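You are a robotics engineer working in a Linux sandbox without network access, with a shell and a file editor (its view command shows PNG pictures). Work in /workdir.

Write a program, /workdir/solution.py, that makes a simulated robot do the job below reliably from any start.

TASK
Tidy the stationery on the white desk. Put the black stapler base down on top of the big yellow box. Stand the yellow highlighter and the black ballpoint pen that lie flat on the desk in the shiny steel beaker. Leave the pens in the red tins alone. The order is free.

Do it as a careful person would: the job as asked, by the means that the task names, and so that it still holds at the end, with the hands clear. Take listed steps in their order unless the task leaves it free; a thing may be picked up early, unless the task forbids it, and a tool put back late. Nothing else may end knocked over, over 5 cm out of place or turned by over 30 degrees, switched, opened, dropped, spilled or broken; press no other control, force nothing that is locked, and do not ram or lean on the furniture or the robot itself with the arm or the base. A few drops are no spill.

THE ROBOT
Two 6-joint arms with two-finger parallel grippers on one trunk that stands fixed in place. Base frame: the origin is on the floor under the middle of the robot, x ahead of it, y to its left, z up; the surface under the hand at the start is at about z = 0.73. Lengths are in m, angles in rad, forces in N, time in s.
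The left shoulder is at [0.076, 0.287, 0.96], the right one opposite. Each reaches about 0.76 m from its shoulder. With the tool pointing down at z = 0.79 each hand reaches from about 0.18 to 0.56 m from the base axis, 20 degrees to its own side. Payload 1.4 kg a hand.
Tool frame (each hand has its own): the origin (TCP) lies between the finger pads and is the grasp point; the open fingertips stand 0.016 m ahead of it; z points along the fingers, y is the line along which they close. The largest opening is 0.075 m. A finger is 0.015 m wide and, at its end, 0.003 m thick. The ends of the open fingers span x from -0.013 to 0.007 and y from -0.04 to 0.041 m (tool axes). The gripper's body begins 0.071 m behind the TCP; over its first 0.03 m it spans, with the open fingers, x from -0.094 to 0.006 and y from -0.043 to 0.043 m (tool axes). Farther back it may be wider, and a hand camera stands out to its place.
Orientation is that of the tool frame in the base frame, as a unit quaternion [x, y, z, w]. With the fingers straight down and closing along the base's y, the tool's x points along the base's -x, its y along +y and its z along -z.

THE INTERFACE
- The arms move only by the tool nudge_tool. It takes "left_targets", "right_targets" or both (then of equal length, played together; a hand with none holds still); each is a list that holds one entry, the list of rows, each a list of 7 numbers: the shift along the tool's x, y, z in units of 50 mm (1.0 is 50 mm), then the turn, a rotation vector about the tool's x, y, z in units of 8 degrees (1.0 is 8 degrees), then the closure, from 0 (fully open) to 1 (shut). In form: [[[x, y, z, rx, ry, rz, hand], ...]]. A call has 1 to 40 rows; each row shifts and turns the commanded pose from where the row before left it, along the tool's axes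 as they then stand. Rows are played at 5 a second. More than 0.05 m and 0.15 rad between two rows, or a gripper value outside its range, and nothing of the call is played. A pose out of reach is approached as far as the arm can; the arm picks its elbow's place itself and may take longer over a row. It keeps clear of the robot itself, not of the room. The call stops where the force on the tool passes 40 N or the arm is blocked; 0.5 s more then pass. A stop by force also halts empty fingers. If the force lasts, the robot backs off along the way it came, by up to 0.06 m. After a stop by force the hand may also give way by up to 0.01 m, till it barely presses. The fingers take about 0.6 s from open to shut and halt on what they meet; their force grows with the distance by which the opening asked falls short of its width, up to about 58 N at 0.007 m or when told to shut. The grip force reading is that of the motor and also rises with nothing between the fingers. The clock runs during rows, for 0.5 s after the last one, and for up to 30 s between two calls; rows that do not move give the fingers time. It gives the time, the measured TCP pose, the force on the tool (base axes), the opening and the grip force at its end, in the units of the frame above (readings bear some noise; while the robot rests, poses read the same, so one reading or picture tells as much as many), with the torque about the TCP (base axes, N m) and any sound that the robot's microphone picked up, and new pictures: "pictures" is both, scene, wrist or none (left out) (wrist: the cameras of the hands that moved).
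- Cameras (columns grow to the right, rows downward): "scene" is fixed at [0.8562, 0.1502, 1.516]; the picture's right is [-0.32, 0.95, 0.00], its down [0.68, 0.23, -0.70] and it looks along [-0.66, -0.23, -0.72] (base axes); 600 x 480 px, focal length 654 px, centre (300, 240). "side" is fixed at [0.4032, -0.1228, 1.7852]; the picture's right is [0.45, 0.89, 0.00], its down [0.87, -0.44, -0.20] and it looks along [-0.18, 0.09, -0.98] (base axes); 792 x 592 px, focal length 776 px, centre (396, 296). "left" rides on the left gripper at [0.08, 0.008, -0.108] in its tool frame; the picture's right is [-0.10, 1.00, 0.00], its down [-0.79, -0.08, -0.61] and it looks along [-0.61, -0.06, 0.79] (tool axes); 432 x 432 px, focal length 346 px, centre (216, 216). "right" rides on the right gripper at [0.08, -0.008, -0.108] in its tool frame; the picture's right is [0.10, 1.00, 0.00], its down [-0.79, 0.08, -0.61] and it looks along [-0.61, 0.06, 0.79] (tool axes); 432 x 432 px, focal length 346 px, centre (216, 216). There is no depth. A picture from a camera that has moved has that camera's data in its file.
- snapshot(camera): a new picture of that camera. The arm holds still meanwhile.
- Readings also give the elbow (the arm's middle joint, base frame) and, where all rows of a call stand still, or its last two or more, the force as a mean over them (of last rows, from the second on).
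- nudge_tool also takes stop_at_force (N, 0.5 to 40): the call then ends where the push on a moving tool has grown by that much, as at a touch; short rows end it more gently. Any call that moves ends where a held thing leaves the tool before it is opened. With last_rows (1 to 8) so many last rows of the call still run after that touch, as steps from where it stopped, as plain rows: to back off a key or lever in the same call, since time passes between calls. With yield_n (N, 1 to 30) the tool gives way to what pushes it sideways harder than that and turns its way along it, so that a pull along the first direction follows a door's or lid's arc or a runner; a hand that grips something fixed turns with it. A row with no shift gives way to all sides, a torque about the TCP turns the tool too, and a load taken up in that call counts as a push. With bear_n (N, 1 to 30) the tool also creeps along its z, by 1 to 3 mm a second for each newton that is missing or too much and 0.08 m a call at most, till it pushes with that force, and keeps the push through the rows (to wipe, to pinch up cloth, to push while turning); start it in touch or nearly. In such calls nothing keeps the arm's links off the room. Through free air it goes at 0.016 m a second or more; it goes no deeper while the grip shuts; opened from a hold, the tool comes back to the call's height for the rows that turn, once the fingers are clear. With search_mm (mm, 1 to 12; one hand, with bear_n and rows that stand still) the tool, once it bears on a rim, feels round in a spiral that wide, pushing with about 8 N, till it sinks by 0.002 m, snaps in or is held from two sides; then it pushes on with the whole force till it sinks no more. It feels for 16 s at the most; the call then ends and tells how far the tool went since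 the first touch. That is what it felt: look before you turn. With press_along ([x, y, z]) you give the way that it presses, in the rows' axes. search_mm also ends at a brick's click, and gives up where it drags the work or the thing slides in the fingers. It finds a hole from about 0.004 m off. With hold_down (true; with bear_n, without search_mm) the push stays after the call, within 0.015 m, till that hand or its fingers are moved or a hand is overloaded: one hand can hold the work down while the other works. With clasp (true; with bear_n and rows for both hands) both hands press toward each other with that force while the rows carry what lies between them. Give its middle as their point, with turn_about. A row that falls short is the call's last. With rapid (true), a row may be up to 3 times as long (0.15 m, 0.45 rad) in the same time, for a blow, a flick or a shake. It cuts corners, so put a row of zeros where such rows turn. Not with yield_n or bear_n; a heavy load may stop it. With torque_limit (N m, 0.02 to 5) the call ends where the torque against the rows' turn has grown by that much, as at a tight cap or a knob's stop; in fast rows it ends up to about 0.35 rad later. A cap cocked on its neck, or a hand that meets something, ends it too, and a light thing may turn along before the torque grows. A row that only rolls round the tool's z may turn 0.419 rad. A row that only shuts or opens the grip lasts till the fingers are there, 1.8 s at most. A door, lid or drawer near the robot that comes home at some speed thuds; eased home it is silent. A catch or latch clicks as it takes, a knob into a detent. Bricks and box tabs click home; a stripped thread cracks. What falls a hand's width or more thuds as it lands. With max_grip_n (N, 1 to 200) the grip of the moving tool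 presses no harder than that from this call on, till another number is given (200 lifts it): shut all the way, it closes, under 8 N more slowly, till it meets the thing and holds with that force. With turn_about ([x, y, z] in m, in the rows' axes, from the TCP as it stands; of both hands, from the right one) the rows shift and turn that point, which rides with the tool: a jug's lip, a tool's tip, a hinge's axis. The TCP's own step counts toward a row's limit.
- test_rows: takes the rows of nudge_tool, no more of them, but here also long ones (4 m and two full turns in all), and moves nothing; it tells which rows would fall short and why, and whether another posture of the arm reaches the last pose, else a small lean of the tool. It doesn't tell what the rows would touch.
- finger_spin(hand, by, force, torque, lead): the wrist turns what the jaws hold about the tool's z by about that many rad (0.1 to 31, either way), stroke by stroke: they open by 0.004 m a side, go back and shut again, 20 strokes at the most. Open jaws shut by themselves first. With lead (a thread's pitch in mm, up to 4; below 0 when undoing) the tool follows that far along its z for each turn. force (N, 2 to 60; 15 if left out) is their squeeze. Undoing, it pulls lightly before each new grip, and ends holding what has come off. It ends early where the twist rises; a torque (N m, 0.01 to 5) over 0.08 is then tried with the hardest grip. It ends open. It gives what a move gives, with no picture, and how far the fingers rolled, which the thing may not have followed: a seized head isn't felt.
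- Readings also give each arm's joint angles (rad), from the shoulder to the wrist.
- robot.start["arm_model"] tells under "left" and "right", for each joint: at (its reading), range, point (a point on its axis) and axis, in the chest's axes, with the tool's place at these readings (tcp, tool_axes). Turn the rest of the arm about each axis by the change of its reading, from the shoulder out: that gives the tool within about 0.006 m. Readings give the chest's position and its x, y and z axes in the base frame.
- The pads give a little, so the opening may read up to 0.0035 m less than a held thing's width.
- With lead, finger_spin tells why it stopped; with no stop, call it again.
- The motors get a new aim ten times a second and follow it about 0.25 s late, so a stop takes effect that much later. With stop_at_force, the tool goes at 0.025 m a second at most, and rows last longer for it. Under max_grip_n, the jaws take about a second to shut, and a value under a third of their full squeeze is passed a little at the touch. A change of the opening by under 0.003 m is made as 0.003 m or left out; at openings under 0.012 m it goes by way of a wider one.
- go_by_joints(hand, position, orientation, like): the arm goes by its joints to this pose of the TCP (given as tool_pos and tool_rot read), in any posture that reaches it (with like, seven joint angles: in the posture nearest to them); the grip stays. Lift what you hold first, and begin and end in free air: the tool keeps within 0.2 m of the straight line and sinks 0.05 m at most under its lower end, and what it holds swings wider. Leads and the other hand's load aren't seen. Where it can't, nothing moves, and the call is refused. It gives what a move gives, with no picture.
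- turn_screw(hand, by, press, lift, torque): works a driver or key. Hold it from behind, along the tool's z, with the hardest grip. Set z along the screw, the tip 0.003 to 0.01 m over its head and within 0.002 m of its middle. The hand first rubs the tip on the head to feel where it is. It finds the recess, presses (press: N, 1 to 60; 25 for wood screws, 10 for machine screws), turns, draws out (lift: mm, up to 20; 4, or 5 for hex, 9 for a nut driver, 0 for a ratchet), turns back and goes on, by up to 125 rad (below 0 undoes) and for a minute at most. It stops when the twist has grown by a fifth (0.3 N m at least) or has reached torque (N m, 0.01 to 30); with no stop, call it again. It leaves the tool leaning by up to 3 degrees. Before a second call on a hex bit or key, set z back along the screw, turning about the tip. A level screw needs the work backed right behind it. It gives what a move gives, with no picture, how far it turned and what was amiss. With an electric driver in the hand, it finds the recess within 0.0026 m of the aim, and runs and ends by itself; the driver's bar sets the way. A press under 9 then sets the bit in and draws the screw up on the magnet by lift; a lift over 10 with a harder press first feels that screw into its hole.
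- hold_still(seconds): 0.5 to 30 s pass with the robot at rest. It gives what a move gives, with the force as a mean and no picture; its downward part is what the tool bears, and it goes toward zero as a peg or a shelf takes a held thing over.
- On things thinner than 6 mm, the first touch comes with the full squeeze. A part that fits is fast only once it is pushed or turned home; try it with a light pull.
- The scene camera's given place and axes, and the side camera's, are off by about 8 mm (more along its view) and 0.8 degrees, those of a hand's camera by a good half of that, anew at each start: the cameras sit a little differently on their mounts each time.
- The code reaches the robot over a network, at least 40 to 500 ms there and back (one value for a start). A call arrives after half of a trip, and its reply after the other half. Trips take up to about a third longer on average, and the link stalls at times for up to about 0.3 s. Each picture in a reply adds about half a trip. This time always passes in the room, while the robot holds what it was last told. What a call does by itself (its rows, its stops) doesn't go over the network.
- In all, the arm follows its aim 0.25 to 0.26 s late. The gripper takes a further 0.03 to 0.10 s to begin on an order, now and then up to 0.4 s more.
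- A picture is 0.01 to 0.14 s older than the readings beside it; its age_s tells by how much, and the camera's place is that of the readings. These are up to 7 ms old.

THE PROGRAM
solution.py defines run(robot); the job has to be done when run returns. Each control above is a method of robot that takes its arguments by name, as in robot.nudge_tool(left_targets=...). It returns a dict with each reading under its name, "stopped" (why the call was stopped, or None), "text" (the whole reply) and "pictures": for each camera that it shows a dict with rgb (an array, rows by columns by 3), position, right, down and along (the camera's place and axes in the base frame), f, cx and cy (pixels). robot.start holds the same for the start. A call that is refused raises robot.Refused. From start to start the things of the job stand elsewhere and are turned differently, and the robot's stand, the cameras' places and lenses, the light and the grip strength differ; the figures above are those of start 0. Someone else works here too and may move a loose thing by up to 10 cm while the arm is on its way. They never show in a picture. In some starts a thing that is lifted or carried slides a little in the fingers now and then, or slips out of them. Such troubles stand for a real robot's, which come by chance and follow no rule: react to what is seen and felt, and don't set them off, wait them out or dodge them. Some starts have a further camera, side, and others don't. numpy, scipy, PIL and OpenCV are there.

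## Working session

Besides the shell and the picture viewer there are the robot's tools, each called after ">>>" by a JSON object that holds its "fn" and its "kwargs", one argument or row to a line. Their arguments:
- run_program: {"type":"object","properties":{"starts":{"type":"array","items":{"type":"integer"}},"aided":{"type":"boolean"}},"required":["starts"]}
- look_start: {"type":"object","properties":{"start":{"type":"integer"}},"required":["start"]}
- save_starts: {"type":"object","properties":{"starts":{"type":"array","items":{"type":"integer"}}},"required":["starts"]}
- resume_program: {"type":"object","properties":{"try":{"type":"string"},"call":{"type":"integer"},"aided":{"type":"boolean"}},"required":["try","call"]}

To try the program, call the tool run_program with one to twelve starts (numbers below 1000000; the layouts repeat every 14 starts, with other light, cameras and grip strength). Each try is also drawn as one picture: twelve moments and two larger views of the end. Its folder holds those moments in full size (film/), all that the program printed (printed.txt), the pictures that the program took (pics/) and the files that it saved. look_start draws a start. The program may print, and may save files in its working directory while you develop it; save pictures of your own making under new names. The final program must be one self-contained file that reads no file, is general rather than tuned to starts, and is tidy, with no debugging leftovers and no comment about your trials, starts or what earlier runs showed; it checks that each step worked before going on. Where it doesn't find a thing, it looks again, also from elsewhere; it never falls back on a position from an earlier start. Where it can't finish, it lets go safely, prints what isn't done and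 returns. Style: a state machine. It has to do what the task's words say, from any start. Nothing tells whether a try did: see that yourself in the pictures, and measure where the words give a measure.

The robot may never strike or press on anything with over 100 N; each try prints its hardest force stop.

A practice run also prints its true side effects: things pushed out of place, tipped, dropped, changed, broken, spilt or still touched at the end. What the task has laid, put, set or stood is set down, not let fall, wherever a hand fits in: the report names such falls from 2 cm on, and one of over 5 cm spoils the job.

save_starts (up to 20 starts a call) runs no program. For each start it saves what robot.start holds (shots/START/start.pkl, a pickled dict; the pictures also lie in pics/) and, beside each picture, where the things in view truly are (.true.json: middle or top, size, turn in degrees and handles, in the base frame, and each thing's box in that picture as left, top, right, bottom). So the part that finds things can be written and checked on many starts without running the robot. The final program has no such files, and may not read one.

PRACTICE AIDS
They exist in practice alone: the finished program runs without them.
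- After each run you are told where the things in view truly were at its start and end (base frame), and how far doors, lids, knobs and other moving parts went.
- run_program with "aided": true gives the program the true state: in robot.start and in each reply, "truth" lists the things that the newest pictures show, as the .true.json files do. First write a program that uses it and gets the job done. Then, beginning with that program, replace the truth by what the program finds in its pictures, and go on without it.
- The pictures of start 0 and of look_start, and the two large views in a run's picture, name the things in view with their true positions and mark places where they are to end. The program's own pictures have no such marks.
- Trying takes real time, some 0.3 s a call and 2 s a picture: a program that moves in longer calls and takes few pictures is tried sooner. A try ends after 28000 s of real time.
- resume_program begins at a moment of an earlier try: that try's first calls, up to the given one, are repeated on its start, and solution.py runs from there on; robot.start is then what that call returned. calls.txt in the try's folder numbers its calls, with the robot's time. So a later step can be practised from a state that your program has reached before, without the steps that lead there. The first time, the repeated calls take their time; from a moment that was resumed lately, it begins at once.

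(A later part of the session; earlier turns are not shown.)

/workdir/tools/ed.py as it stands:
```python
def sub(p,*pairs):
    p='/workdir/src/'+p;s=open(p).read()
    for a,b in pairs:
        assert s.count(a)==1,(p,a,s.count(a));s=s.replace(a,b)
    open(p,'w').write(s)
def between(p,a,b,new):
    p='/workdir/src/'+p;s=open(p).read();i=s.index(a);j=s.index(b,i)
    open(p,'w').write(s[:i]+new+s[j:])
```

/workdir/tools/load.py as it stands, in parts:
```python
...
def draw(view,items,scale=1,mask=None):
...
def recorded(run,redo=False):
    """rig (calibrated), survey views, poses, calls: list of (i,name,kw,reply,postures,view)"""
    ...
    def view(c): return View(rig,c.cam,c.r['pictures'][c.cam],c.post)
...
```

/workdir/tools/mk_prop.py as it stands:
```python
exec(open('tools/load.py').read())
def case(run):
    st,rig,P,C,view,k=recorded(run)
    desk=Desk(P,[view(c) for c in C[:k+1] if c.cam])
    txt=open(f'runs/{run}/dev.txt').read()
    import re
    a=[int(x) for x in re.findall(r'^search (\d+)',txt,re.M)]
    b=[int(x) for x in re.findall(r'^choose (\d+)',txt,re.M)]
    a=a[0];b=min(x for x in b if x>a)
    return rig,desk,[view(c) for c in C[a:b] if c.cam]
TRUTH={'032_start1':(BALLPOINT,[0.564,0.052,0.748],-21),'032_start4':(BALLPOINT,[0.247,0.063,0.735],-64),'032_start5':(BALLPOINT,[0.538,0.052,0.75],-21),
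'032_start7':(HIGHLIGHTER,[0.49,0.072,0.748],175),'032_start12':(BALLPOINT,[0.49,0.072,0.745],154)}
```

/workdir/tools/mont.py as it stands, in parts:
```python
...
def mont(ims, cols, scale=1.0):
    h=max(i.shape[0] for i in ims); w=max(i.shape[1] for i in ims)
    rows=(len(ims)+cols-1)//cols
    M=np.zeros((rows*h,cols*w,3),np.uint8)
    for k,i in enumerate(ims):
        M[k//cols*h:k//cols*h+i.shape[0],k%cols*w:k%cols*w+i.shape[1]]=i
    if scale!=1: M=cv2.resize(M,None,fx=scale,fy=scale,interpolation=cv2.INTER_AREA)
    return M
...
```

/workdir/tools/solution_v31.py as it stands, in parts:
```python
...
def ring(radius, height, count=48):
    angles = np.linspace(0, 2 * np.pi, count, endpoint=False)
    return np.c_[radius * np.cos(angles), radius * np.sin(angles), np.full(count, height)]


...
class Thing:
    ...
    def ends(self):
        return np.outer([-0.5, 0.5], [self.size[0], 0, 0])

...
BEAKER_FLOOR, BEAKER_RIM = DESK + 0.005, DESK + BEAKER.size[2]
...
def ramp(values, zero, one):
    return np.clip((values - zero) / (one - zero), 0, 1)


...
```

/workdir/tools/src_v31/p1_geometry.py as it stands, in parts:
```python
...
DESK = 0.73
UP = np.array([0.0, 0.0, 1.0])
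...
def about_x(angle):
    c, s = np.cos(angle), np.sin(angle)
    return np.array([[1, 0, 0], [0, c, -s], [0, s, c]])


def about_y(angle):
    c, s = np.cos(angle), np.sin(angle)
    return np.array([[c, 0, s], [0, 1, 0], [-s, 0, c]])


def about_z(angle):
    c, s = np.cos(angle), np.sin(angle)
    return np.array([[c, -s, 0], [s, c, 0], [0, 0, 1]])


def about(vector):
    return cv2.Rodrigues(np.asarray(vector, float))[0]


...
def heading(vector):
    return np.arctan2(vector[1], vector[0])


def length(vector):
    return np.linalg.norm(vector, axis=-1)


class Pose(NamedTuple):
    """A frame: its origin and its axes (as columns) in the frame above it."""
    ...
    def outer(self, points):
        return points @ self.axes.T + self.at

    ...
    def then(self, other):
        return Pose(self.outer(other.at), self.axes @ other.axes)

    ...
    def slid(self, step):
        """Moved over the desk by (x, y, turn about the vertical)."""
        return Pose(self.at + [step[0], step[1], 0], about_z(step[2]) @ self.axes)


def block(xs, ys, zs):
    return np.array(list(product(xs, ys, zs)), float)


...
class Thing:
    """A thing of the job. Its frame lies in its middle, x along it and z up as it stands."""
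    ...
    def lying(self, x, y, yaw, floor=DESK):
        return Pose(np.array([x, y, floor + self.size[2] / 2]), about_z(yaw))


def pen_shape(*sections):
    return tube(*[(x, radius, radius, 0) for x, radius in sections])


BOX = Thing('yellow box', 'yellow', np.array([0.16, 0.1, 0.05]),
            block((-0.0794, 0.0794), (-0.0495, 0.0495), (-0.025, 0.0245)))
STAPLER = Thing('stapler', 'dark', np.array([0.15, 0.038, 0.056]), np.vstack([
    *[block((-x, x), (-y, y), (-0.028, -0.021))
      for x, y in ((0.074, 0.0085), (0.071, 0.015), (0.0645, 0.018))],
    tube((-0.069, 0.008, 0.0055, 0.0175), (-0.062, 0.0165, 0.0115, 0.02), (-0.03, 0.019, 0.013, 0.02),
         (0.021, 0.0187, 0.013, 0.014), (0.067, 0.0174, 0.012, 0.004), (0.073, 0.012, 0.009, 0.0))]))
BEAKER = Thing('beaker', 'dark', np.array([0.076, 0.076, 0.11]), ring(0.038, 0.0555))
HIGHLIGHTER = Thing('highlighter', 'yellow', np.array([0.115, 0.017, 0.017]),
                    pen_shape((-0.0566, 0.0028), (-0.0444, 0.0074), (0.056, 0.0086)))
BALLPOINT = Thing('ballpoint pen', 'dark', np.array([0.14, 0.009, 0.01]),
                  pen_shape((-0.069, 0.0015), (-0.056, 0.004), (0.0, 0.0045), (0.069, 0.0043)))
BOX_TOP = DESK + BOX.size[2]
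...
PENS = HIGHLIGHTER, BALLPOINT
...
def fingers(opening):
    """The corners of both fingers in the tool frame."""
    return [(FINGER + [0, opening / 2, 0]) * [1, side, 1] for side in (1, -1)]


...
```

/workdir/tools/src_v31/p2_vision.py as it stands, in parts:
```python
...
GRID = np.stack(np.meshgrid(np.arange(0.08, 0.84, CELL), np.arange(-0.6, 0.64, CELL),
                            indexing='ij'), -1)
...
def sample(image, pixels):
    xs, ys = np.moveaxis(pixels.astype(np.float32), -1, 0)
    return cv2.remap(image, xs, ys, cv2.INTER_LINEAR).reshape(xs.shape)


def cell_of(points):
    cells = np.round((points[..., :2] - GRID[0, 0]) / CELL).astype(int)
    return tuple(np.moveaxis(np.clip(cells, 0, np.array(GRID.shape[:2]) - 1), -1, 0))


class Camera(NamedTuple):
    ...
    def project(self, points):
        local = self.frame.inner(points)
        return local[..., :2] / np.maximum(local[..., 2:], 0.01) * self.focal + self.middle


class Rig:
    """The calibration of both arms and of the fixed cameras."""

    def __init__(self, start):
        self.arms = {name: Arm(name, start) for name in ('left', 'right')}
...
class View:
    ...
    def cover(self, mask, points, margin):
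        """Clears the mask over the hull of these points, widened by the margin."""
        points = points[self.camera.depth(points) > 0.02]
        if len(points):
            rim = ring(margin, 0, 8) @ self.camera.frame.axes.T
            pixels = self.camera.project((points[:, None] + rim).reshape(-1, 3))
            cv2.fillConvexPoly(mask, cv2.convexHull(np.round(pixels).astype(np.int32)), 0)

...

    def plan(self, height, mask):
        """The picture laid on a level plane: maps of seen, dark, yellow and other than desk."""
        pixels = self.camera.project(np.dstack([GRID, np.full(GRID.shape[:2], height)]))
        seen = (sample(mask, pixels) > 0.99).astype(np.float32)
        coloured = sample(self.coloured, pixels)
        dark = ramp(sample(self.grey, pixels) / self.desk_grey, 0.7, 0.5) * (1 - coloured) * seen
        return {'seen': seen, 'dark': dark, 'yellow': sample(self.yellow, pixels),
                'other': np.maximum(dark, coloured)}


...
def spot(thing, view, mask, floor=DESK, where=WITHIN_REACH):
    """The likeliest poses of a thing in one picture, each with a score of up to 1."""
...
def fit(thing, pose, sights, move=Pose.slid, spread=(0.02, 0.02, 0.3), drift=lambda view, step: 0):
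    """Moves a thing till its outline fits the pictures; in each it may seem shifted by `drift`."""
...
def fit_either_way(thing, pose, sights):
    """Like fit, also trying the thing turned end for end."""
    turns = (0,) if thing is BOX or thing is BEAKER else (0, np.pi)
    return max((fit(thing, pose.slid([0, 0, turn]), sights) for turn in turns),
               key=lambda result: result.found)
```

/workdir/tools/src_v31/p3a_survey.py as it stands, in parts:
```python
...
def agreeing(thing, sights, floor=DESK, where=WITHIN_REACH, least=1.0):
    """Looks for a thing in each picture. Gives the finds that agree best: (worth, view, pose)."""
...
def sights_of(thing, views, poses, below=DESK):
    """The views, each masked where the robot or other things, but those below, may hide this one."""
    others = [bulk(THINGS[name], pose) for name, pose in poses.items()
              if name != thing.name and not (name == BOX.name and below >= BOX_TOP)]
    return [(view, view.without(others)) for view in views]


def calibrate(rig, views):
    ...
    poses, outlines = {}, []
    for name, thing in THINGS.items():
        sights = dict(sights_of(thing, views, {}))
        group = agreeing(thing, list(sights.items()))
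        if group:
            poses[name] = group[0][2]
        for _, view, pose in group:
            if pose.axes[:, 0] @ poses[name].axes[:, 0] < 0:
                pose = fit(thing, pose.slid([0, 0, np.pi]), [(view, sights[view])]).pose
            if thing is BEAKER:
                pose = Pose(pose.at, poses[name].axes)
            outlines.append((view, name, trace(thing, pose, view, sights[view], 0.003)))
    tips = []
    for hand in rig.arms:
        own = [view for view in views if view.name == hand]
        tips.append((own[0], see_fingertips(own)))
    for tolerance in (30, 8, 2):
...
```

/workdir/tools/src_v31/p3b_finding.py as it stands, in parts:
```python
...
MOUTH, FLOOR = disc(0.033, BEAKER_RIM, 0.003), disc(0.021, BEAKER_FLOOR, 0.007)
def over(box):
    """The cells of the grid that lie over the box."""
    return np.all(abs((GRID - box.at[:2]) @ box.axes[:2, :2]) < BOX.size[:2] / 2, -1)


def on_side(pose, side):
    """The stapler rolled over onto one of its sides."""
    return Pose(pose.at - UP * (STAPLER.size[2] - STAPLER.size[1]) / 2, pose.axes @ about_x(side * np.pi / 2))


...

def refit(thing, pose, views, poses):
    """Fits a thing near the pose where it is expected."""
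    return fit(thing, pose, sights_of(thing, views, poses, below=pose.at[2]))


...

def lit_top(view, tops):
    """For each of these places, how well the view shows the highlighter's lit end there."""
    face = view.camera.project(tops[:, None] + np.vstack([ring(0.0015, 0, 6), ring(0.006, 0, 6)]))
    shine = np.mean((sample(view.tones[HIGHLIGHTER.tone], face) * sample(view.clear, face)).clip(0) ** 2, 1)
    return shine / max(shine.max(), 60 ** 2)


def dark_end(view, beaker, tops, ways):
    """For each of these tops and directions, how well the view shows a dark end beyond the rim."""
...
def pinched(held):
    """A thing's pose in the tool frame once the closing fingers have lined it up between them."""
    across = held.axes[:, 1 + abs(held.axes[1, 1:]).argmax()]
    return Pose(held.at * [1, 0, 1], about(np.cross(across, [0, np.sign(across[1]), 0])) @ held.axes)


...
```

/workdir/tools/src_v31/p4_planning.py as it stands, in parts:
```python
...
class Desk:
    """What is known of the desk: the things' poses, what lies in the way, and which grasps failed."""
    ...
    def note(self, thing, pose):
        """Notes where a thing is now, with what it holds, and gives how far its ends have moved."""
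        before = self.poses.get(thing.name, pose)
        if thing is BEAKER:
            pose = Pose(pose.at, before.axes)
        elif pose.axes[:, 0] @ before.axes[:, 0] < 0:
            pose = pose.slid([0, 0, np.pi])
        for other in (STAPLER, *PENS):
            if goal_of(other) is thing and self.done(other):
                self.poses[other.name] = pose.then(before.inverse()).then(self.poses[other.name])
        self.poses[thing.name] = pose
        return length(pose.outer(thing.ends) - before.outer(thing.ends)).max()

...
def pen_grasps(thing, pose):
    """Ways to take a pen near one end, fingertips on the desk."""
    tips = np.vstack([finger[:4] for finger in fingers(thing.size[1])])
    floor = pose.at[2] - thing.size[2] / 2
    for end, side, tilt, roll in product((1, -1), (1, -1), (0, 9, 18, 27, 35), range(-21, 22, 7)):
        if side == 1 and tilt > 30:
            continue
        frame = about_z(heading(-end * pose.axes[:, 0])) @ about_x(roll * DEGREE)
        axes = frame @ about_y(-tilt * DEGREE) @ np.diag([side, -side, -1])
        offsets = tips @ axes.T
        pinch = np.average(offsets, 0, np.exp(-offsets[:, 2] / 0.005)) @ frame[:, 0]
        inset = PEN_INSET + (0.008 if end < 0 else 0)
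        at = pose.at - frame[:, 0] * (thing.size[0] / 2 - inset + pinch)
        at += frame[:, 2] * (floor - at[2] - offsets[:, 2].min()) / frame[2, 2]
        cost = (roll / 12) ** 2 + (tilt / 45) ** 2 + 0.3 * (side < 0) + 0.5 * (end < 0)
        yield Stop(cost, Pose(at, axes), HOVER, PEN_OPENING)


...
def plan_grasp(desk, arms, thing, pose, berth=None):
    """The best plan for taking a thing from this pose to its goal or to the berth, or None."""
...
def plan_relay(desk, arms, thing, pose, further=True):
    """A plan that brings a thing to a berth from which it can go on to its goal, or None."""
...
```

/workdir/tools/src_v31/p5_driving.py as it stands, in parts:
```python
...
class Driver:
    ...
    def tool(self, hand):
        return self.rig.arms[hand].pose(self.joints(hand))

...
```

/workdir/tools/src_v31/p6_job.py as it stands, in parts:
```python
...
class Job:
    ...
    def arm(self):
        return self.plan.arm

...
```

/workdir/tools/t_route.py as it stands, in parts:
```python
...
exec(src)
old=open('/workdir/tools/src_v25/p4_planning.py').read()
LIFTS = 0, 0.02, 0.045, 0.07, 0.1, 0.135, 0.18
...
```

View /workdir/view/a.png

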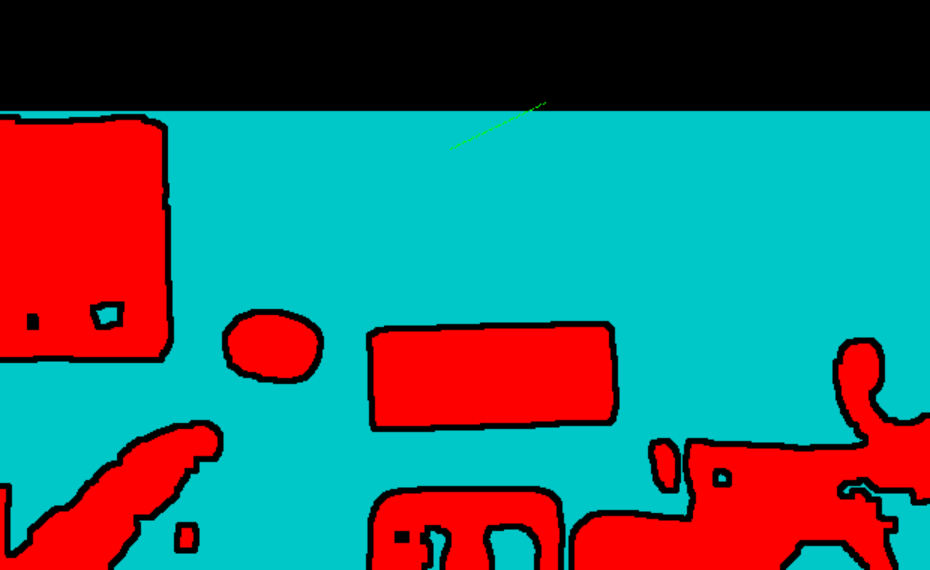

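```bash
cd /workdir && python - <<'EOF'
exec(open('tools/ed.py').read())
sub('p1_geometry.py',
("""        return Pose(self.at + [step[0], step[1], 0], about_z(step[2]) @ self.axes)
""","""        return Pose(self.at + [step[0], step[1], 0], about_z(step[2]) @ self.axes)

    def end_for_end(self):
        \"\"\"Turned half round whichever of its y and z axes is the more upright.\"\"\"
        return Pose(self.at, self.axes * ([-1, 1, -1] if abs(self.axes[2, 1]) > 0.7 else [-1, -1, 1]))
"""))
sub('p2_vision.py',
("""        return local[..., :2] / np.maximum(local[..., 2:], 0.01) * self.focal + self.middle
""","""        return local[..., :2] / np.maximum(local[..., 2:], 0.01) * self.focal + self.middle

    def ground(self, pixels, height):
        \"\"\"The points of a level plane that these pixels show.\"\"\"
        rays = np.insert((pixels - self.middle) / self.focal, 2, 1, -1) @ self.frame.axes.T
        return self.frame.at + rays * (height - self.frame.at[2]) / np.minimum(rays[..., 2:], -0.01)
"""),
("""    def plan(self, height, mask):
""","""    def showing(self, cells):
        \"\"\"The mask of what lies on or just above these cells of the grid.\"\"\"
        pixels = np.dstack(np.indices(self.grey.shape)[::-1])
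        return cells[cell_of(self.camera.ground(pixels, DESK + 0.01))]

    def plan(self, height, mask):
"""),
("""    turns = (0,) if thing is BOX or thing is BEAKER else (0, np.pi)
    return max((fit(thing, pose.slid([0, 0, turn]), sights) for turn in turns),
               key=lambda result: result.found)
""","""    guesses = [pose] if thing is BOX or thing is BEAKER else [pose, pose.end_for_end()]
    return max((fit(thing, guess, sights) for guess in guesses), key=lambda result: result.found)
"""))
sub('p3a_survey.py',("fit(thing, pose.slid([0, 0, np.pi]), [(view","fit(thing, pose.end_for_end(), [(view"))
sub('p4_planning.py',("            pose = pose.slid([0, 0, np.pi])\n","            pose = pose.end_for_end()\n"),
("""    \"\"\"Ways to take a pen near one end, fingertips on the desk.\"\"\"
    tips = np.vstack([finger[:4] for finger in fingers(thing.size[1])])
    floor = pose.at[2] - thing.size[2] / 2
""","""    \"\"\"Ways to take a pen near one end, the fingertips as low as its underside.\"\"\"
    tips = np.vstack([finger[:4] for finger in fingers(thing.size[1])])
"""),
("""        at = pose.at - frame[:, 0] * (thing.size[0] / 2 - inset + pinch)
        at += frame[:, 2] * (floor - at[2] - offsets[:, 2].min()) / frame[2, 2]
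""","""        at = pose.at + end * pose.axes[:, 0] * (thing.size[0] / 2 - inset) - frame[:, 0] * pinch
        at -= frame[:, 2] * (thing.size[2] / 2 + offsets[:, 2].min()) / frame[2, 2]
"""))
between('p3b_finding.py','def refit(','def lit_top(','''def propped(thing, pose):
    """Whether a pen lies on something that is lower than the box."""
    return thing in PENS and 0.002 < pose.at[2] - thing.size[2] / 2 - DESK < BOX.size[2] - 0.005


def off_clutter(sights, bare):
    """The sights, also masked where they show clutter, against which an outline is lost."""
    return [(view, mask * view.showing(bare)) for view, mask in sights]


def tumbles(thing):
    """Poses near its own in which a thing leans on something or has rolled over."""
    for side in (1, -1):
        if thing is STAPLER:
            yield from (Pose(UP * 0.03, about_y(side * 0.45)), Pose(UP * 0.01, about_x(side * 0.7)))
            yield from (on_side(Pose(at, np.eye(3)), side) for at in block([0], (-0.02, 0, 0.02), [0]))
        else:
            for slope, at in product((0.08, 0.35), block(np.linspace(-0.05, 0.05, 6), [0], [0])):
                yield Pose(about_y(side * slope) @ at + UP * 0.008, about_y(side * slope))


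def find_tumbled(thing, views, poses, bare):
    """Fits for a thing that doesn't lie flat; a pen is found by the end that is over the bare desk."""
    def move(start, step):
        return Pose(start.at + step[:3], about(step[3:]) @ start.axes)

    if thing is STAPLER:
        sights = sights_of(thing, views, poses, below=BOX_TOP)
        finds = agreeing(thing, sights, DESK + 0.025, bare, least=0.6)
    else:
        sights = off_clutter(sights_of(thing, views, poses), bare)
        finds = agreeing(thing.stub(0.04), sights, DESK + 0.008, bare)
    for _, _, pose in finds[:2]:
        level = thing.lying(*pose.at[:2], heading(pose.axes[:, 0]))
        guesses = [way.then(tumble) for way in (level, level.end_for_end()) for tumble in tumbles(thing)]
        for keep in (6, 3, 1):
            fits = [fit(thing, guess, sights, move, [0.02] * 3 + [0.3] * 3) for guess in guesses]
            fits.sort(key=lambda result: -result.evidence)
            guesses = [result.pose for result in fits[:keep]]
        yield fits[0]


def refit(thing, views, poses, bare):
    """Fits a thing near the pose where it was last."""
    pose = poses[thing.name]
    sights = sights_of(thing, views, poses, below=pose.at[2])
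    return fit(thing, pose, off_clutter(sights, bare) if propped(thing, pose) else sights)


def locate(thing, views, poses, bare):
    """A sure fit for a thing on the bare part of the desk or on the box; else that at its known place."""
    known = refit(thing, views, poses, bare) if thing.name in poses else None
    results = [known] if known else []
    floors = [(DESK, bare)]
    if thing in (STAPLER, BALLPOINT) and BOX.name in poses:
        floors.append((BOX_TOP, over(poses[BOX.name])))
    for floor, where in floors:
        sights = sights_of(thing, views, poses, below=floor)
        for _, _, pose in agreeing(thing, sights, floor, where)[:2]:
            guesses = [pose, on_side(pose, 1), on_side(pose, -1)] if thing is STAPLER else [pose]
            fits = [fit_either_way(thing, guess, sights) for guess in guesses]
            results += [one for one in fits
                        if where[cell_of(one.pose.outer(np.linspace(*thing.ends)))].mean() > 0.6]
    if thing in (STAPLER, *PENS) and len(views) > 5 and not any(result.sure for result in results):
        results += find_tumbled(thing, views, poses, bare)
    best = max(results, key=lambda result: result.evidence, default=None)
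    return best if best and best.sure else known


''')
sub('p1_geometry.py',("""        return Pose(np.array([x, y, floor + self.size[2] / 2]), about_z(yaw))
""","""        return Pose(np.array([x, y, floor + self.size[2] / 2]), about_z(yaw))

    def stub(self, long):
        \"\"\"The same thing, shrunk to this length.\"\"\"
        scale = [long / self.size[0], 1, 1]
        return Thing(self.name, self.tone, self.size * scale, self.points * scale)
"""))
EOF
cat > tools/t_prop1.py <<'EOF'
exec(open('tools/mk_prop.py').read())
for run in sys.argv[1:] or TRUTH:
    pen,at,yaw=TRUTH[run]
    rig,desk,views=case(run)
    del desk.poses[pen.name]
    for th in (BEAKER,BOX,STAPLER):
        r=locate(th,views,desk.poses,desk.bare)
        if r.sure: desk.note(th,r.pose)
    t=time.time()
    def show(tag,r):
        print(' ',tag,r and (((r.pose.at-at)*1000).round(),round((np.degrees(heading(r.pose.axes[:,0]))-yaw+180)%360-180),'pitch',round(np.degrees(np.arcsin(r.pose.axes[2,0]))),round(r.in_sight,2),round(r.quality,2),r.sure))
    print(run)
    for r in find_tumbled(pen,views,desk.poses,desk.bare): show('tumbled',r)
    print('  t',round(time.time()-t,1))
    r=locate(pen,views,desk.poses,desk.bare);show('locate',r)
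    if r:
        desk.note(pen,r.pose)
        show('fixed only',locate(pen,views[-len(rig.fixed):],desk.poses,desk.bare))
        p=plan_grasp(desk,rig.arms.values(),pen,r.pose) or plan_relay(desk,rig.arms.values(),pen,r.pose)
        print('  plan',p and (round(p.cost,1),p.arm.name,p.grasp.tool.at,p.berth and p.berth.at))
EOF
python tools/t_prop1.py
```

```text
032_start1
  tumbled (array([-4.,  1., -2.]), 0, 'pitch', 10, np.float64(3.17), np.float64(0.98), np.True_)
  tumbled (array([-4.,  1., -2.]), 0, 'pitch', 10, np.float64(3.15), np.float64(0.98), np.True_)
  t 5.0
  locate (array([-4.,  1., -2.]), 0, 'pitch', 10, np.float64(3.17), np.float64(0.98), np.True_)
  fixed only (array([-4.,  1., -2.]), 0, 'pitch', 10, np.float64(0.85), np.float64(0.94), np.True_)
  plan (np.float64(2.4), 'right', array([0.52 , 0.067, 0.754]), None)
032_start4
  tumbled (array([ 1.,  3., -3.]), 1, 'pitch', 1, np.float64(2.86), np.float64(0.97), np.True_)
  tumbled (array([ 1.,  3., -3.]), 1, 'pitch', 1, np.float64(2.86), np.float64(0.97), np.True_)
  t 4.9
  locate (array([1., 3., 0.]), 0, 'pitch', 0, np.float64(3.43), np.float64(0.88), np.True_)
  fixed only (array([2., 3., 0.]), 0, 'pitch', 0, np.float64(2.0), np.float64(0.93), np.True_)
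  plan (np.float64(0.4), 'left', array([0.271, 0.022, 0.746]), None)
032_start5
  tumbled (array([-4.,  2.,  1.]), 1, 'pitch', 2, np.float64(1.99), np.float64(0.93), np.True_)
  tumbled (array([-4.,  2.,  1.]), 1, 'pitch', 2, np.float64(1.99), np.float64(0.93), np.True_)
  t 5.3
  locate (array([-4.,  2.,  1.]), 1, 'pitch', 2, np.float64(1.99), np.float64(0.93), np.True_)
  fixed only (array([-4.,  1.,  1.]), 0, 'pitch', 2, np.float64(0.58), np.float64(0.92), np.True_)
  plan (np.float64(4.6), 'right', array([0.488, 0.069, 0.763]), None)
032_start7
  tumbled (array([-3.,  1., -1.]), 1, 'pitch', -10, np.float64(4.26), np.float64(0.93), np.True_)
  tumbled (array([-3.,  1., -1.]), 1, 'pitch', -10, np.float64(4.26), np.float64(0.93), np.True_)
  t 6.2
  locate (array([-3.,  1., -1.]), 1, 'pitch', -10, np.float64(4.26), np.float64(0.93), np.True_)
  fixed only (array([-2.,  1., -1.]), 0, 'pitch', -10, np.float64(1.24), np.float64(0.96), np.True_)
  plan (np.float64(6.3), 'right', array([0.443, 0.077, 0.749]), None)
032_start12
  tumbled (array([-2., -1., -2.]), -1, 'pitch', -7, np.float64(4.21), np.float64(0.96), np.True_)
  tumbled (array([-2., -1., -2.]), -1, 'pitch', -8, np.float64(4.21), np.float64(0.96), np.True_)
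  t 5.8
  locate (array([-2., -1., -2.]), -1, 'pitch', -7, np.float64(4.21), np.float64(0.96), np.True_)
  fixed only (array([-1., -1., -2.]), 0, 'pitch', -7, np.float64(1.18), np.float64(0.96), np.True_)
  plan (np.float64(0.8), 'right', array([0.444, 0.092, 0.75 ]), None)
```

```bash
cd /workdir && ls runs/*/rec.pkl | wc -l; for f in runs/*/dev.txt; do if grep -q "^search" $f; then echo -n "$(dirname $f | cut -d/ -f2):$(grep -E '^(search|release)' $f | cut -c1 | tr -d '\n') "; fi; done; echo; nproc; cat tools/t_stand2.py | head -50
cat > tools/t_prop2.py <<'EOF'
exec(open('tools/mk_prop.py').read())
from multiprocessing import Pool
cv2.setNumThreads(1)
def one(run):
    try: st,rig,P,C,view,k=recorded(run)
    except Exception as e: return f'{run} skip'
    views=[view(c) for c in C[:k+1] if c.cam]
    if len(P)<5: return f'{run} skip'
    desk=Desk(P,views);out=run
    for pen in PENS:
        poses=dict(P);pose=poses.pop(pen.name)
        keep=[v.clear.copy() for v in views]
        for v in views: v.cover(v.clear,pose.outer(pen.points),0.008)
        for r in find_tumbled(pen,views,poses,desk.bare):
            out+=f' | {pen.name[:4]} {r.pose.at.round(2)} {r.in_sight:.2f} {r.quality:.2f}'+(' SURE' if r.sure else '')
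        for v,c in zip(views,keep): v.clear=c
    return out
runs=sorted(os.path.basename(os.path.dirname(f)) for f in glob.glob('runs/0[23]*/rec.pkl'))
seen=set();runs=[r for r in runs[::-1] if (s:=r.split('start')[1]) not in seen and not seen.add(s)]
with Pool(os.cpu_count()) as p:
    for o in p.imap(one,runs): print(o,flush=True)
EOF
OMP_NUM_THREADS=1 OPENBLAS_NUM_THREADS=1 timeout 550 python tools/t_prop2.py | cut -c1-230
```

```text
84
010_start14:rrsr 010_start25:rrsr 011_start1:sr 011_start3:sr 011_start4:sss 011_start7:s 011_start8:sss 012_start4:sr 012_start7:sss 012_start8:sss 016_start31:rrsr 017_start9:rsr 018_start0:sr 018_start12:sr 018_start6:s 032_start1:s 032_start12:s 032_start4:s 032_start5:s 032_start7:s 
2
import sys;sys.path.insert(0,'/workdir/tools')
src=open('/workdir/tools/vant.py').read().split("if __name__")[0];exec(src)
def dataset(runs):
    D=[]
    for run in runs:
        st,rig,P,C,view,k=recorded(run)
        groups=[];vant=[]
        for c in C[k+1:]:
            if c.cam in rig.arms:
                nxt=C[c.i+1]
                if nxt.name=='nudge_tool' and c.post[c.cam][1]>0.07: vant.append(c)
            elif c.cam=='scene' and C[c.i-1].cam is None:
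                g=vant+[d for d in C[c.i:c.i+2] if d.cam];vant=[]
                if len(g)<=5: groups.append(g)
        for g in groups:
            T=truth_at(st,C,g[-1].i);V=[view(c) for c in g]
            b=T['beaker'][0];b0=truth_at(st,C,k)['beaker'][0]
            bk=P['beaker'].shifted((b-b0)*[1,1,0])
            ins={n:(length(T[n][0][:2]-b[:2])<0.035) for n in ('highlighter','ballpoint pen')}
            D.append((run,g,V,bk,ins,{n:T[n][0]-b+bk.at for n in ins}))
    return D
032_start8 | ball [0.27 0.18 0.73] 2.46 0.72 SURE | ball [0.27 0.2  0.73] 2.26 0.74 SURE
032_start7 | ball [ 0.4  -0.24  0.73] 3.79 0.37 | ball [ 0.4  -0.24  0.73] 3.60 0.42
032_start5 | ball [ 0.41 -0.12  0.73] 4.14 0.47 | ball [ 0.41 -0.12  0.73] 4.32 0.46
032_start4 | ball [ 0.68 -0.44  0.79] 2.08 0.32
032_start3 | ball [ 0.41 -0.23  0.73] 3.85 0.53 | ball [ 0.41 -0.22  0.73] 3.87 0.53
032_start2 | ball [0.32 0.14 0.73] 3.29 0.72 SURE | ball [0.32 0.24 0.73] 2.40 0.83 SURE
032_start12 | ball [ 0.43 -0.17  0.73] 3.78 0.22 | ball [ 0.48 -0.17  0.74] 3.15 0.14
032_start11 | ball [ 0.36 -0.2   0.74] 3.94 0.17 | ball [ 0.36 -0.2   0.74] 3.89 0.17
032_start1 | ball [ 0.27 -0.2   0.73] 3.21 0.79 SURE | ball [ 0.27 -0.06  0.73] 3.32 0.74 SURE
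032_start0 | ball [0.23 0.2  0.73] 1.61 0.77 SURE | ball [0.23 0.2  0.73] 1.60 0.76 SURE
030_start31 | ball [ 0.41 -0.22  0.73] 4.08 0.53 | ball [ 0.41 -0.22  0.73] 4.11 0.52
030_start17 | ball [ 0.41 -0.22  0.73] 3.93 0.52 | ball [ 0.41 -0.22  0.73] 4.04 0.52
030_start115 | ball [ 0.41 -0.22  0.73] 4.06 0.51 | ball [ 0.41 -0.23  0.73] 4.10 0.50
030_start100 | ball [0.32 0.16 0.73] 3.51 0.76 SURE | ball [0.32 0.21 0.73] 3.31 0.74 SURE
023_start27 | ball [ 0.37 -0.19  0.74] 4.74 0.38 | ball [ 0.37 -0.19  0.74] 4.75 0.38
023_start14 | ball [ 0.22 -0.17  0.73] 2.17 0.78 SURE | ball [ 0.22 -0.07  0.73] 1.64 0.81 SURE
```

```bash
cd /workdir && cat > tools/t_prop3.py <<'EOF'
exec(open('tools/mk_prop.py').read())
for run in TRUTH:
    pen,at,yaw=TRUTH[run]
    rig,desk,views=case(run)
    del desk.poses[pen.name]
    for th in (BEAKER,BOX,STAPLER):
        r=locate(th,views,desk.poses,desk.bare)
        if r.sure: desk.note(th,r.pose)
    S=off_clutter(sights_of(pen,views,desk.poses),desk.bare);stub=pen.stub(0.04)
    T,F=[],[]
    for v,m in S:
        for sc,p in spot(stub,v,m,DESK+0.008,desk.bare):
            r=fit_either_way(stub,p,[(v,m)])
            (T if length(p.at[:2]-at[:2])<0.085 else F).append((round(float(sc),2),round(float(r.quality),2),p.at[:2].round(2).tolist()))
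    key=lambda x:-x[0]-x[1]
    print(run,'\n T',[x[:2] for x in sorted(T,key=key)[:8]],'\n F',sorted(F,key=key)[:5])
EOF
python tools/t_prop3.py
```

```text
032_start1 
 T [(0.99, 0.87), (0.96, 0.89), (0.96, 0.86), (0.88, 0.89), (0.86, 0.86), (0.9, 0.79), (0.82, 0.85), (0.52, 0.81)] 
 F [(0.54, 0.82, [0.28, -0.32]), (0.51, 0.83, [0.54, 0.15]), (0.55, 0.77, [0.59, -0.37]), (0.52, 0.77, [0.27, 0.25]), (0.54, 0.73, [0.28, -0.26])]
032_start4 
 T [(1.0, 0.89), (1.0, 0.87), (1.0, 0.83), (0.92, 0.83), (0.81, 0.83), (0.86, 0.74), (0.72, 0.74), (0.52, 0.77)] 
 F [(0.85, 0.65, [0.68, -0.47]), (0.52, 0.86, [0.23, -0.32]), (0.58, 0.67, [0.54, -0.31]), (0.49, 0.76, [0.59, -0.24]), (0.33, 0.91, [0.68, 0.25])]
032_start5 
 T [(0.84, 0.94), (0.79, 0.94), (0.79, 0.93), (0.76, 0.94), (0.51, 0.93), (0.41, 0.93), (0.45, 0.85), (0.56, 0.51)] 
 F [(0.54, 0.94, [0.72, 0.13]), (0.54, 0.85, [0.4, -0.12]), (0.55, 0.83, [0.41, -0.11]), (0.54, 0.78, [0.23, -0.26]), (0.47, 0.84, [0.38, -0.15])]
032_start7 
 T [(1.0, 0.82), (0.99, 0.81), (1.0, 0.71), (1.0, 0.66), (0.93, 0.67), (0.93, 0.63), (0.7, 0.79), (0.57, 0.88)] 
 F []
032_start12 
 T [(1.0, 0.89), (0.99, 0.87), (0.95, 0.87), (0.95, 0.86), (0.88, 0.86), (0.85, 0.83), (0.85, 0.81), (0.79, 0.74)] 
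 F [(0.87, 0.73, [0.37, -0.44]), (0.94, 0.62, [0.33, -0.44]), (0.65, 0.89, [0.37, -0.43]), (0.6, 0.87, [0.29, -0.43]), (0.55, 0.82, [0.33, -0.43])]
```

```bash
cd /workdir && python - <<'EOF'
exec(open('tools/ed.py').read())
sub('p3b_finding.py',("finds = agreeing(thing.stub(0.04), sights, DESK + 0.008, bare)","finds = agreeing(thing.stub(0.04), sights, DESK + 0.008, bare, least=1.5)"))
EOF
cat > tools/mk_stand.py <<'EOF'
exec(open('tools/load.py').read())
import re
def sets(run):
    """(views, beaker pose, {pen: inside}) at each inspection of a recorded run"""
    st,rig,P,C,view,k=recorded(run)
    lines=open(f'runs/{run}/dev.txt').read().split('\n')
    marks=[(m[1],int(m[2]),i) for i,l in enumerate(lines) if (m:=re.match(r'([a-z_]+) (\d+)$',l))]
    inside=set();thing=None;out=[]
    for j,(n,c,i) in enumerate(marks):
        if n=='choose' and lines[i+1].startswith('  choose'): thing=lines[i+1].split()[1]
        if n=='release': inside.add(thing)
        if n=='inspect' and j+1<len(marks) and j>1:
            a=marks[j-1][1] if marks[j-1][0] in('release','search') else c
            V=[view(x) for x in C[a:marks[j+1][1]] if x.cam]
            r=locate(BEAKER,V,P,np.ones(GRID.shape[:2],bool))
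            if r.sure: P['beaker']=r.pose
            out.append((run,c,V,P['beaker'],{p:p.name.split()[0] in inside for p in PENS}))
    return out
def cands(pen,beaker):
    mouths, feet = (np.array(points) for points in zip(*product(MOUTH, FLOOR)))
    ways = (mouths - feet) / length(mouths - feet)[:, None]
    propped = length(mouths[:, :2]) > 0.034 - pen.size[1] * 0.7
    oddness = length(feet[:, :2] - mouths[:, :2] * np.where(propped, -0.2, 1)[:, None])
    return beaker.at * [1, 1, 0] + feet + ways * pen.size[0],ways,oddness
EOF
cat > tools/t_stand3.py <<'EOF'
exec(open('tools/mk_stand.py').read())
for run in '010_start14 010_start25 016_start31 017_start9 032_start4 032_start7 032_start12 018_start0'.split():
    for _,c,V,bk,ins in sets(run):
        if len(V)<6: continue
        for pen in PENS:
            tops,ways,odd=cands(pen,bk)
            S=np.array([lit_top(v,tops) if pen is HIGHLIGHTER else dark_end(v,bk,tops,ways) for v in V])
            b=np.argmax(S.mean(0)-4*odd*(pen is HIGHLIGHTER))
            vis=np.array([sample(v.clear,v.camera.project(tops[b][None,None]))[0,0] for v in V])
            yel=np.array([sample(v.yellow,v.camera.project(tops[b][None,None]))[0,0] for v in V])
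            print(run,pen.name[:4],int(ins[pen]),' '.join(f'{v.name[0]}{s:.1f}'+(f'/{y:.1f}' if pen is HIGHLIGHTER else '') for v,s,w,y in zip(V,S[:,b],vis,yel) if w>0.5))
EOF
python tools/t_stand3.py
```

```text
016_start31 high 0 l0.9/1.0 l0.9/0.8 r0.9/1.0 r0.9/1.0 s0.9/1.0
016_start31 ball 0 l0.4 l0.0 r0.8 s0.0
017_start9 high 0 l0.0/0.0 r0.0/0.0 r0.0/0.0 r0.0/0.0 r0.0/0.0 r0.0/0.0 r0.0/0.0 s0.2/0.0 s0.0/0.0
017_start9 ball 0 l0.3 r0.0 r0.0 r0.0 r0.0 r0.0 r0.3 s0.0 s0.0
032_start4 high 0 l0.0/0.0 r0.0/0.0 r0.0/0.0 r0.0/0.0 s0.2/0.0 s0.0/0.0
032_start4 ball 0 l0.1 r0.5 r0.0 r0.0 r0.0 s0.0 s0.0
032_start7 high 0 l0.0/0.0 r0.6/0.9 r0.0/0.0 r0.0/0.0 r0.0/0.0 r0.0/0.0 s0.0/0.0 s0.0/0.0
032_start7 ball 0 l0.0 r0.0 r0.6 s0.0 s0.0
032_start12 high 0 l0.0/0.0 l0.0/0.0 r0.0/0.0 r0.0/0.0 r0.0/0.0 s0.0/0.0 s0.0/0.0
032_start12 ball 0 l0.0 r0.0 r0.6 s0.0 s0.0
018_start0 high 0 l0.0/0.0 r0.0/0.0 r0.0/0.0 s0.0/0.0 s0.0/0.0
018_start0 ball 0 l1.0 r0.0 r0.0 s0.0 s0.0
```

```bash
cd /workdir && cat > tools/mk_stand2.py <<'EOF'
exec(open('tools/load.py').read())
from multiprocessing import Pool
cv2.setNumThreads(1)
def groups(run):
    st,rig,P,C,view,k=recorded(run)
    G=[];vant=[]
    for c in C[k+1:]:
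        if c.cam in rig.arms:
            if c.i+1<len(C) and C[c.i+1].name=='nudge_tool' and c.post[c.cam][1]>0.07: vant.append(c)
        elif c.cam=='scene' and C[c.i-1].cam is None:
            if vant: G.append(vant+[d for d in C[c.i:c.i+2] if d.cam])
            vant=[]
    return rig,P,C,view,k,G
def one(run):
    try: rig,P,C,view,k,G=groups(run)
    except Exception as e: return []
    if len(P)<5: return []
    desk=Desk(P,[view(c) for c in C[:k+1] if c.cam]);out=[]
    for g in G:
        V=[view(c) for c in g]
        for th in (BOX,STAPLER,BEAKER):
            r=locate(th,V[-3:],desk.poses,desk.bare)
            if r.sure: desk.note(th,r.pose)
        ins={}
        for pen in PENS:
            r=locate(pen,V,desk.poses,desk.bare)
            ins[pen.name]=not(r and r.sure)
            if not ins[pen.name]: desk.note(pen,r.pose)
        out.append((run,[c.i for c in g],tuple(desk.poses['beaker']),ins))
    return out
if __name__=='__main__':
    runs=sorted(os.path.basename(os.path.dirname(f)) for f in glob.glob('runs/*/rec.pkl'))
    runs=[r for r in runs if r[:3] in('010','016','023','030','032') or r=='017_start9']
    with Pool(2) as p: D=sum(p.map(one,runs,1),[])
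    pickle.dump(D,open('tools/stand.pkl','wb'));print(len(runs),len(D))
EOF
OMP_NUM_THREADS=1 OPENBLAS_NUM_THREADS=1 timeout 570 python tools/mk_stand2.py
```

```text
39 99
```

```bash
cd /workdir && cp src/p3b_finding.py /tmp/p3b_old.py && python - <<'EOF'
exec(open('tools/ed.py').read())
between('p3b_finding.py','def lit_top(','def pinched(','''def lit_top(view, tops):
    """For each of these places, how well the view shows the highlighter's lit end, and its absence."""
    face = view.camera.project(tops[:, None] + np.vstack([ring(0.0015, 0, 6), ring(0.006, 0, 6)]))
    seen = sample(view.clear, face)
    shine = np.mean((sample(view.tones[HIGHLIGHTER.tone], face) * seen).clip(0) ** 2, 1)
    return shine / max(shine.max(), 60 ** 2), seen.mean(1) * (1 - sample(view.yellow, face).max(1))


def dark_end(view, beaker, tops, ways):
    """For each top and direction, how well the view shows a dark end beyond the rim, and its absence."""
    eye, project = view.camera.frame.at, view.camera.project
    shaft = tops[:, None] - ways[:, None] * np.linspace(0.003, 0.03, 10)[:, None]
    across = np.cross(ways, (tops - eye) / length(tops - eye)[:, None])
    broadside = length(across)[:, None] + 1e-6
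    stripes = np.array([sample(view.grey, project(shaft + (aside * across / broadside)[:, None]))
                        for aside in np.linspace(-0.008, 0.008, 5)])
    middle, sides = stripes[2], stripes[::4].min(0)
    beyond = sample(view.grey, project(tops + ways * 0.006 / broadside))
    crossing = shaft + (eye - shaft) * (BEAKER_RIM - shaft[..., 2:]) / (eye[2] - shaft[..., 2:])
    seen = sample(view.clear, project(shaft)) * broadside
    dark = (length(crossing[..., :2] - beaker.at[:2]) > 0.04) * ramp(middle / (sides + 1), 0.75, 0.5)
    bright = ramp(stripes.min(0) / np.percentile(view.grey, 90), 0.4, 0.6)
    return (1.5 * np.mean(seen * dark, 1) * ramp(middle[:, 2] / (beyond + 1), 0.8, 0.6),
            1.5 * np.mean(seen * bright, 1))


def find_standing(pen, beaker, views):
    """The pose of a pen that the views show standing in the beaker, or None."""
    mouths, feet = (np.array(points) for points in zip(*product(MOUTH, FLOOR)))
    ways = (mouths - feet) / length(mouths - feet)[:, None]
    leaning = length(mouths[:, :2]) > 0.034 - pen.size[1] * 0.7
    oddness = length(feet[:, :2] - mouths[:, :2] * np.where(leaning, -0.2, 1)[:, None])
    tops = beaker.at * [1, 1, 0] + feet + ways * pen.size[0]
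    shown, absent = np.stack([lit_top(view, tops) if pen is HIGHLIGHTER else dark_end(view, beaker, tops, ways)
                              for view in views], 1)
    best = np.argmax(np.mean(shown - absent, 0) - 4 * oddness * (pen is HIGHLIGHTER))
    global DBG; DBG = shown[:, best], absent[:, best]
    if shown[:, best].max() < 0.5 or shown[:, best].sum() - absent[:, best].sum() < 0.4:
        return None
    way = ways[best]
    return Pose(tops[best] - way * pen.size[0] / 2, about_z(heading(way)) @ about_y(-np.arcsin(way[2])))


''')
EOF
cat > tools/t_stand4.py <<'EOF'
exec(open('tools/load.py').read())
from multiprocessing import Pool
cv2.setNumThreads(1)
old={};exec(open('tools/solution_v31.py').read(),old)
D=pickle.load(open('tools/stand.pkl','rb'))
def one(run):
    st,rig,P,C,view,k=recorded(run);out=[]
    for r,g,bk,ins in D:
        if r!=run: continue
        V=[view(C[i]) for i in g];bk=Pose(*bk)
        for pen,op in zip(PENS,old['PENS']):
            p=find_standing(pen,bk,V);q=old['find_standing'](op,bk,V)
            out.append((run,g[0],len(g),pen.name[:4],ins[pen.name],bool(p),bool(q),DBG,p and q and length(p.outer(pen.ends[1])-q.outer(pen.ends[1]))))
    return out
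with Pool(2) as p: R=sum(p.map(one,sorted({d[0] for d in D}),1),[])
pickle.dump(R,open('/tmp/R.pkl','wb'))
for pen in ('high','ball'):
  for ins in (True,False):
    for many in (False,True):
        S=[r for r in R if r[3]==pen and r[4]==ins and (r[2]>5)==many]
        if S: print(pen,'in' if ins else 'out','many' if many else 'few',len(S),'new',sum(r[5] for r in S),'old',sum(r[6] for r in S),'net',np.sort([r[7][0].sum()-r[7][1].sum() for r in S]).round(1)[[0,1 % len(S),2 % len(S),len(S)//2,-3 % len(S),-2 % len(S),-1]])
for r in R:
    if r[4]!=r[5] or (r[8] and r[8]>0.006): print(r[:7],r[7][0].round(1)[r[7][0]+r[7][1]>0.05],r[7][1].round(1)[r[7][0]+r[7][1]>0.05],r[8] and round(r[8],3))
EOF
OMP_NUM_THREADS=1 OPENBLAS_NUM_THREADS=1 timeout 570 python tools/t_stand4.py
```

```text
high in few 86 new 84 old 85 net [-0.1  0.6  0.6  2.4  2.9  2.9  3. ]
high in many 3 new 3 old 3 net [4.5 5.5 7.7 5.5 4.5 5.5 7.7]
high out few 4 new 0 old 3 net [-3.  -1.1 -1.1 -1.1 -1.1 -1.1 -1. ]
high out many 6 new 0 old 0 net [-6.2 -6.1 -6.  -5.1 -5.1 -5.  -3.9]
ball in few 57 new 52 old 53 net [0.  0.  0.3 1.3 2.4 2.5 2.6]
ball in many 3 new 3 old 3 net [1.7 1.9 3.  1.9 1.7 1.9 3. ]
ball out few 33 new 3 old 8 net [-0.7 -0.6 -0.5  0.   0.4  0.6  0.9]
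ball out many 6 new 0 old 2 net [-0.7 -0.7 -0.1  0.1  0.1  0.1  0.3]
('010_start14', 107, 3, 'ball', True, False, False) [0.3] [0.] None
('010_start14', 178, 3, 'ball', True, True, True) [1.2 0.1] [0. 0.] 0.075
('010_start16', 107, 3, 'ball', True, True, True) [1.] [0.] 0.009
('010_start16', 140, 3, 'high', True, True, True) [0.1 0.9 1. ] [0.2 0.  0. ] 0.006
('010_start16', 140, 3, 'ball', True, True, True) [1.] [0.] 0.067
('010_start19', 106, 3, 'ball', True, True, True) [0.9 0.5] [0. 0.] 0.01
('010_start19', 139, 3, 'high', True, True, True) [0.2 0.4 0.9] [0. 0. 0.] 0.006
('010_start19', 139, 3, 'ball', True, True, True) [1.3 0.5] [0. 0.] 0.007
('010_start20', 173, 3, 'high', True, False, False) [0.  0.2 0. ] [0.4 0.  0. ] None
('010_start21', 190, 3, 'ball', True, True, True) [1.2 0.8 0.2] [0. 0. 0.] 0.007
('010_start22', 141, 3, 'ball', True, False, True) [0.4] [0.] None
('010_start22', 174, 3, 'high', True, False, True) [0.3 0.2 0.4] [0.1 0.2 0. ] None
('010_start22', 174, 3, 'ball', True, True, True) [1.2] [0.] 0.026
('010_start23', 107, 3, 'ball', True, True, True) [0.6] [0.] 0.023
('010_start25', 106, 3, 'ball', True, False, False) [0.] [0.] None
('010_start25', 177, 3, 'ball', True, True, True) [1.] [0.] 0.024
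('016_start31', 94, 2, 'ball', True, False, False) [0.4] [0.] None
('016_start31', 170, 2, 'high', True, True, True) [0.1 0.7] [0. 0.] 0.008
('016_start31', 170, 2, 'ball', True, True, True) [1.1] [0.] 0.038
('016_start32', 94, 2, 'ball', True, True, True) [0.8] [0.] 0.028
('016_start32', 121, 2, 'ball', True, True, True) [0.7] [0.] 0.024
('016_start34', 62, 2, 'ball', True, False, False) [] [] None
('016_start34', 121, 2, 'high', True, True, True) [0.1 0.9] [0.4 0. ] 0.012
('016_start34', 121, 2, 'ball', False, True, True) [0.6] [0.] 0.0
('023_start1', 139, 3, 'ball', False, True, True) [0.9] [0.] 0.019
('023_start100', 69, 3, 'ball', False, True, True) [0.8] [0.3] 0.0
('023_start100', 151, 3, 'ball', True, True, True) [1.1] [0.] 0.018
('023_start27', 118, 3, 'ball', True, True, True) [0.7] [0.] 0.03
('023_start27', 151, 3, 'ball', True, True, True) [1.4] [0.] 0.008
('030_start100', 110, 3, 'ball', True, True, True) [0.8] [0.] 0.027
('030_start100', 143, 3, 'ball', True, True, True) [1.3] [0.] 0.011
('030_start115', 120, 3, 'ball', True, True, True) [0.6 0.4] [0. 0.] 0.008
('030_start3', 118, 3, 'ball', True, True, True) [0.9] [0.] 0.021
('030_start3', 151, 3, 'ball', True, True, True) [1.1] [0.] 0.043
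('032_start8', 97, 3, 'ball', True, True, True) [1.2 0.7] [0.  0.1] 0.01
```

```bash
cd /workdir && cat > tools/t_stand5.py <<'EOF'
exec(open('tools/load.py').read())
sys.path.insert(0,'tools');from mont import mont
D=pickle.load(open('tools/stand.pkl','rb'));ims=[]
for run,first in (('016_start34',62),('016_start34',121),('023_start1',139),('023_start100',69)):
    st,rig,P,C,view,k=recorded(run)
    print(run,[(d[1][0],int(d[3]['highlighter']),int(d[3]['ballpoint pen'])) for d in D if d[0]==run])
    r,g,bk,ins=[d for d in D if d[0]==run and d[1][0]==first][0];bk=Pose(*bk)
    V=[view(C[i]) for i in g];p=find_standing(BALLPOINT,bk,V)
    for v in V[:2]:
        im=draw(v,[(p.outer(BALLPOINT.points),(0,255,0))] if p else [])
        ims.append(cv2.resize(im,(int(400*im.shape[1]/im.shape[0]),400)))
cv2.imwrite('view/a.png',mont(ims,4,0.85))
EOF
python tools/t_stand5.py
```

```text
016_start34 [(62, 1, 1), (94, 1, 1), (121, 1, 0)]
016_start34 [(62, 1, 1), (94, 1, 1), (121, 1, 0)]
023_start1 [(69, 1, 0), (106, 1, 1), (139, 1, 0)]
023_start100 [(69, 1, 0), (151, 1, 1), (184, 1, 1)]
```

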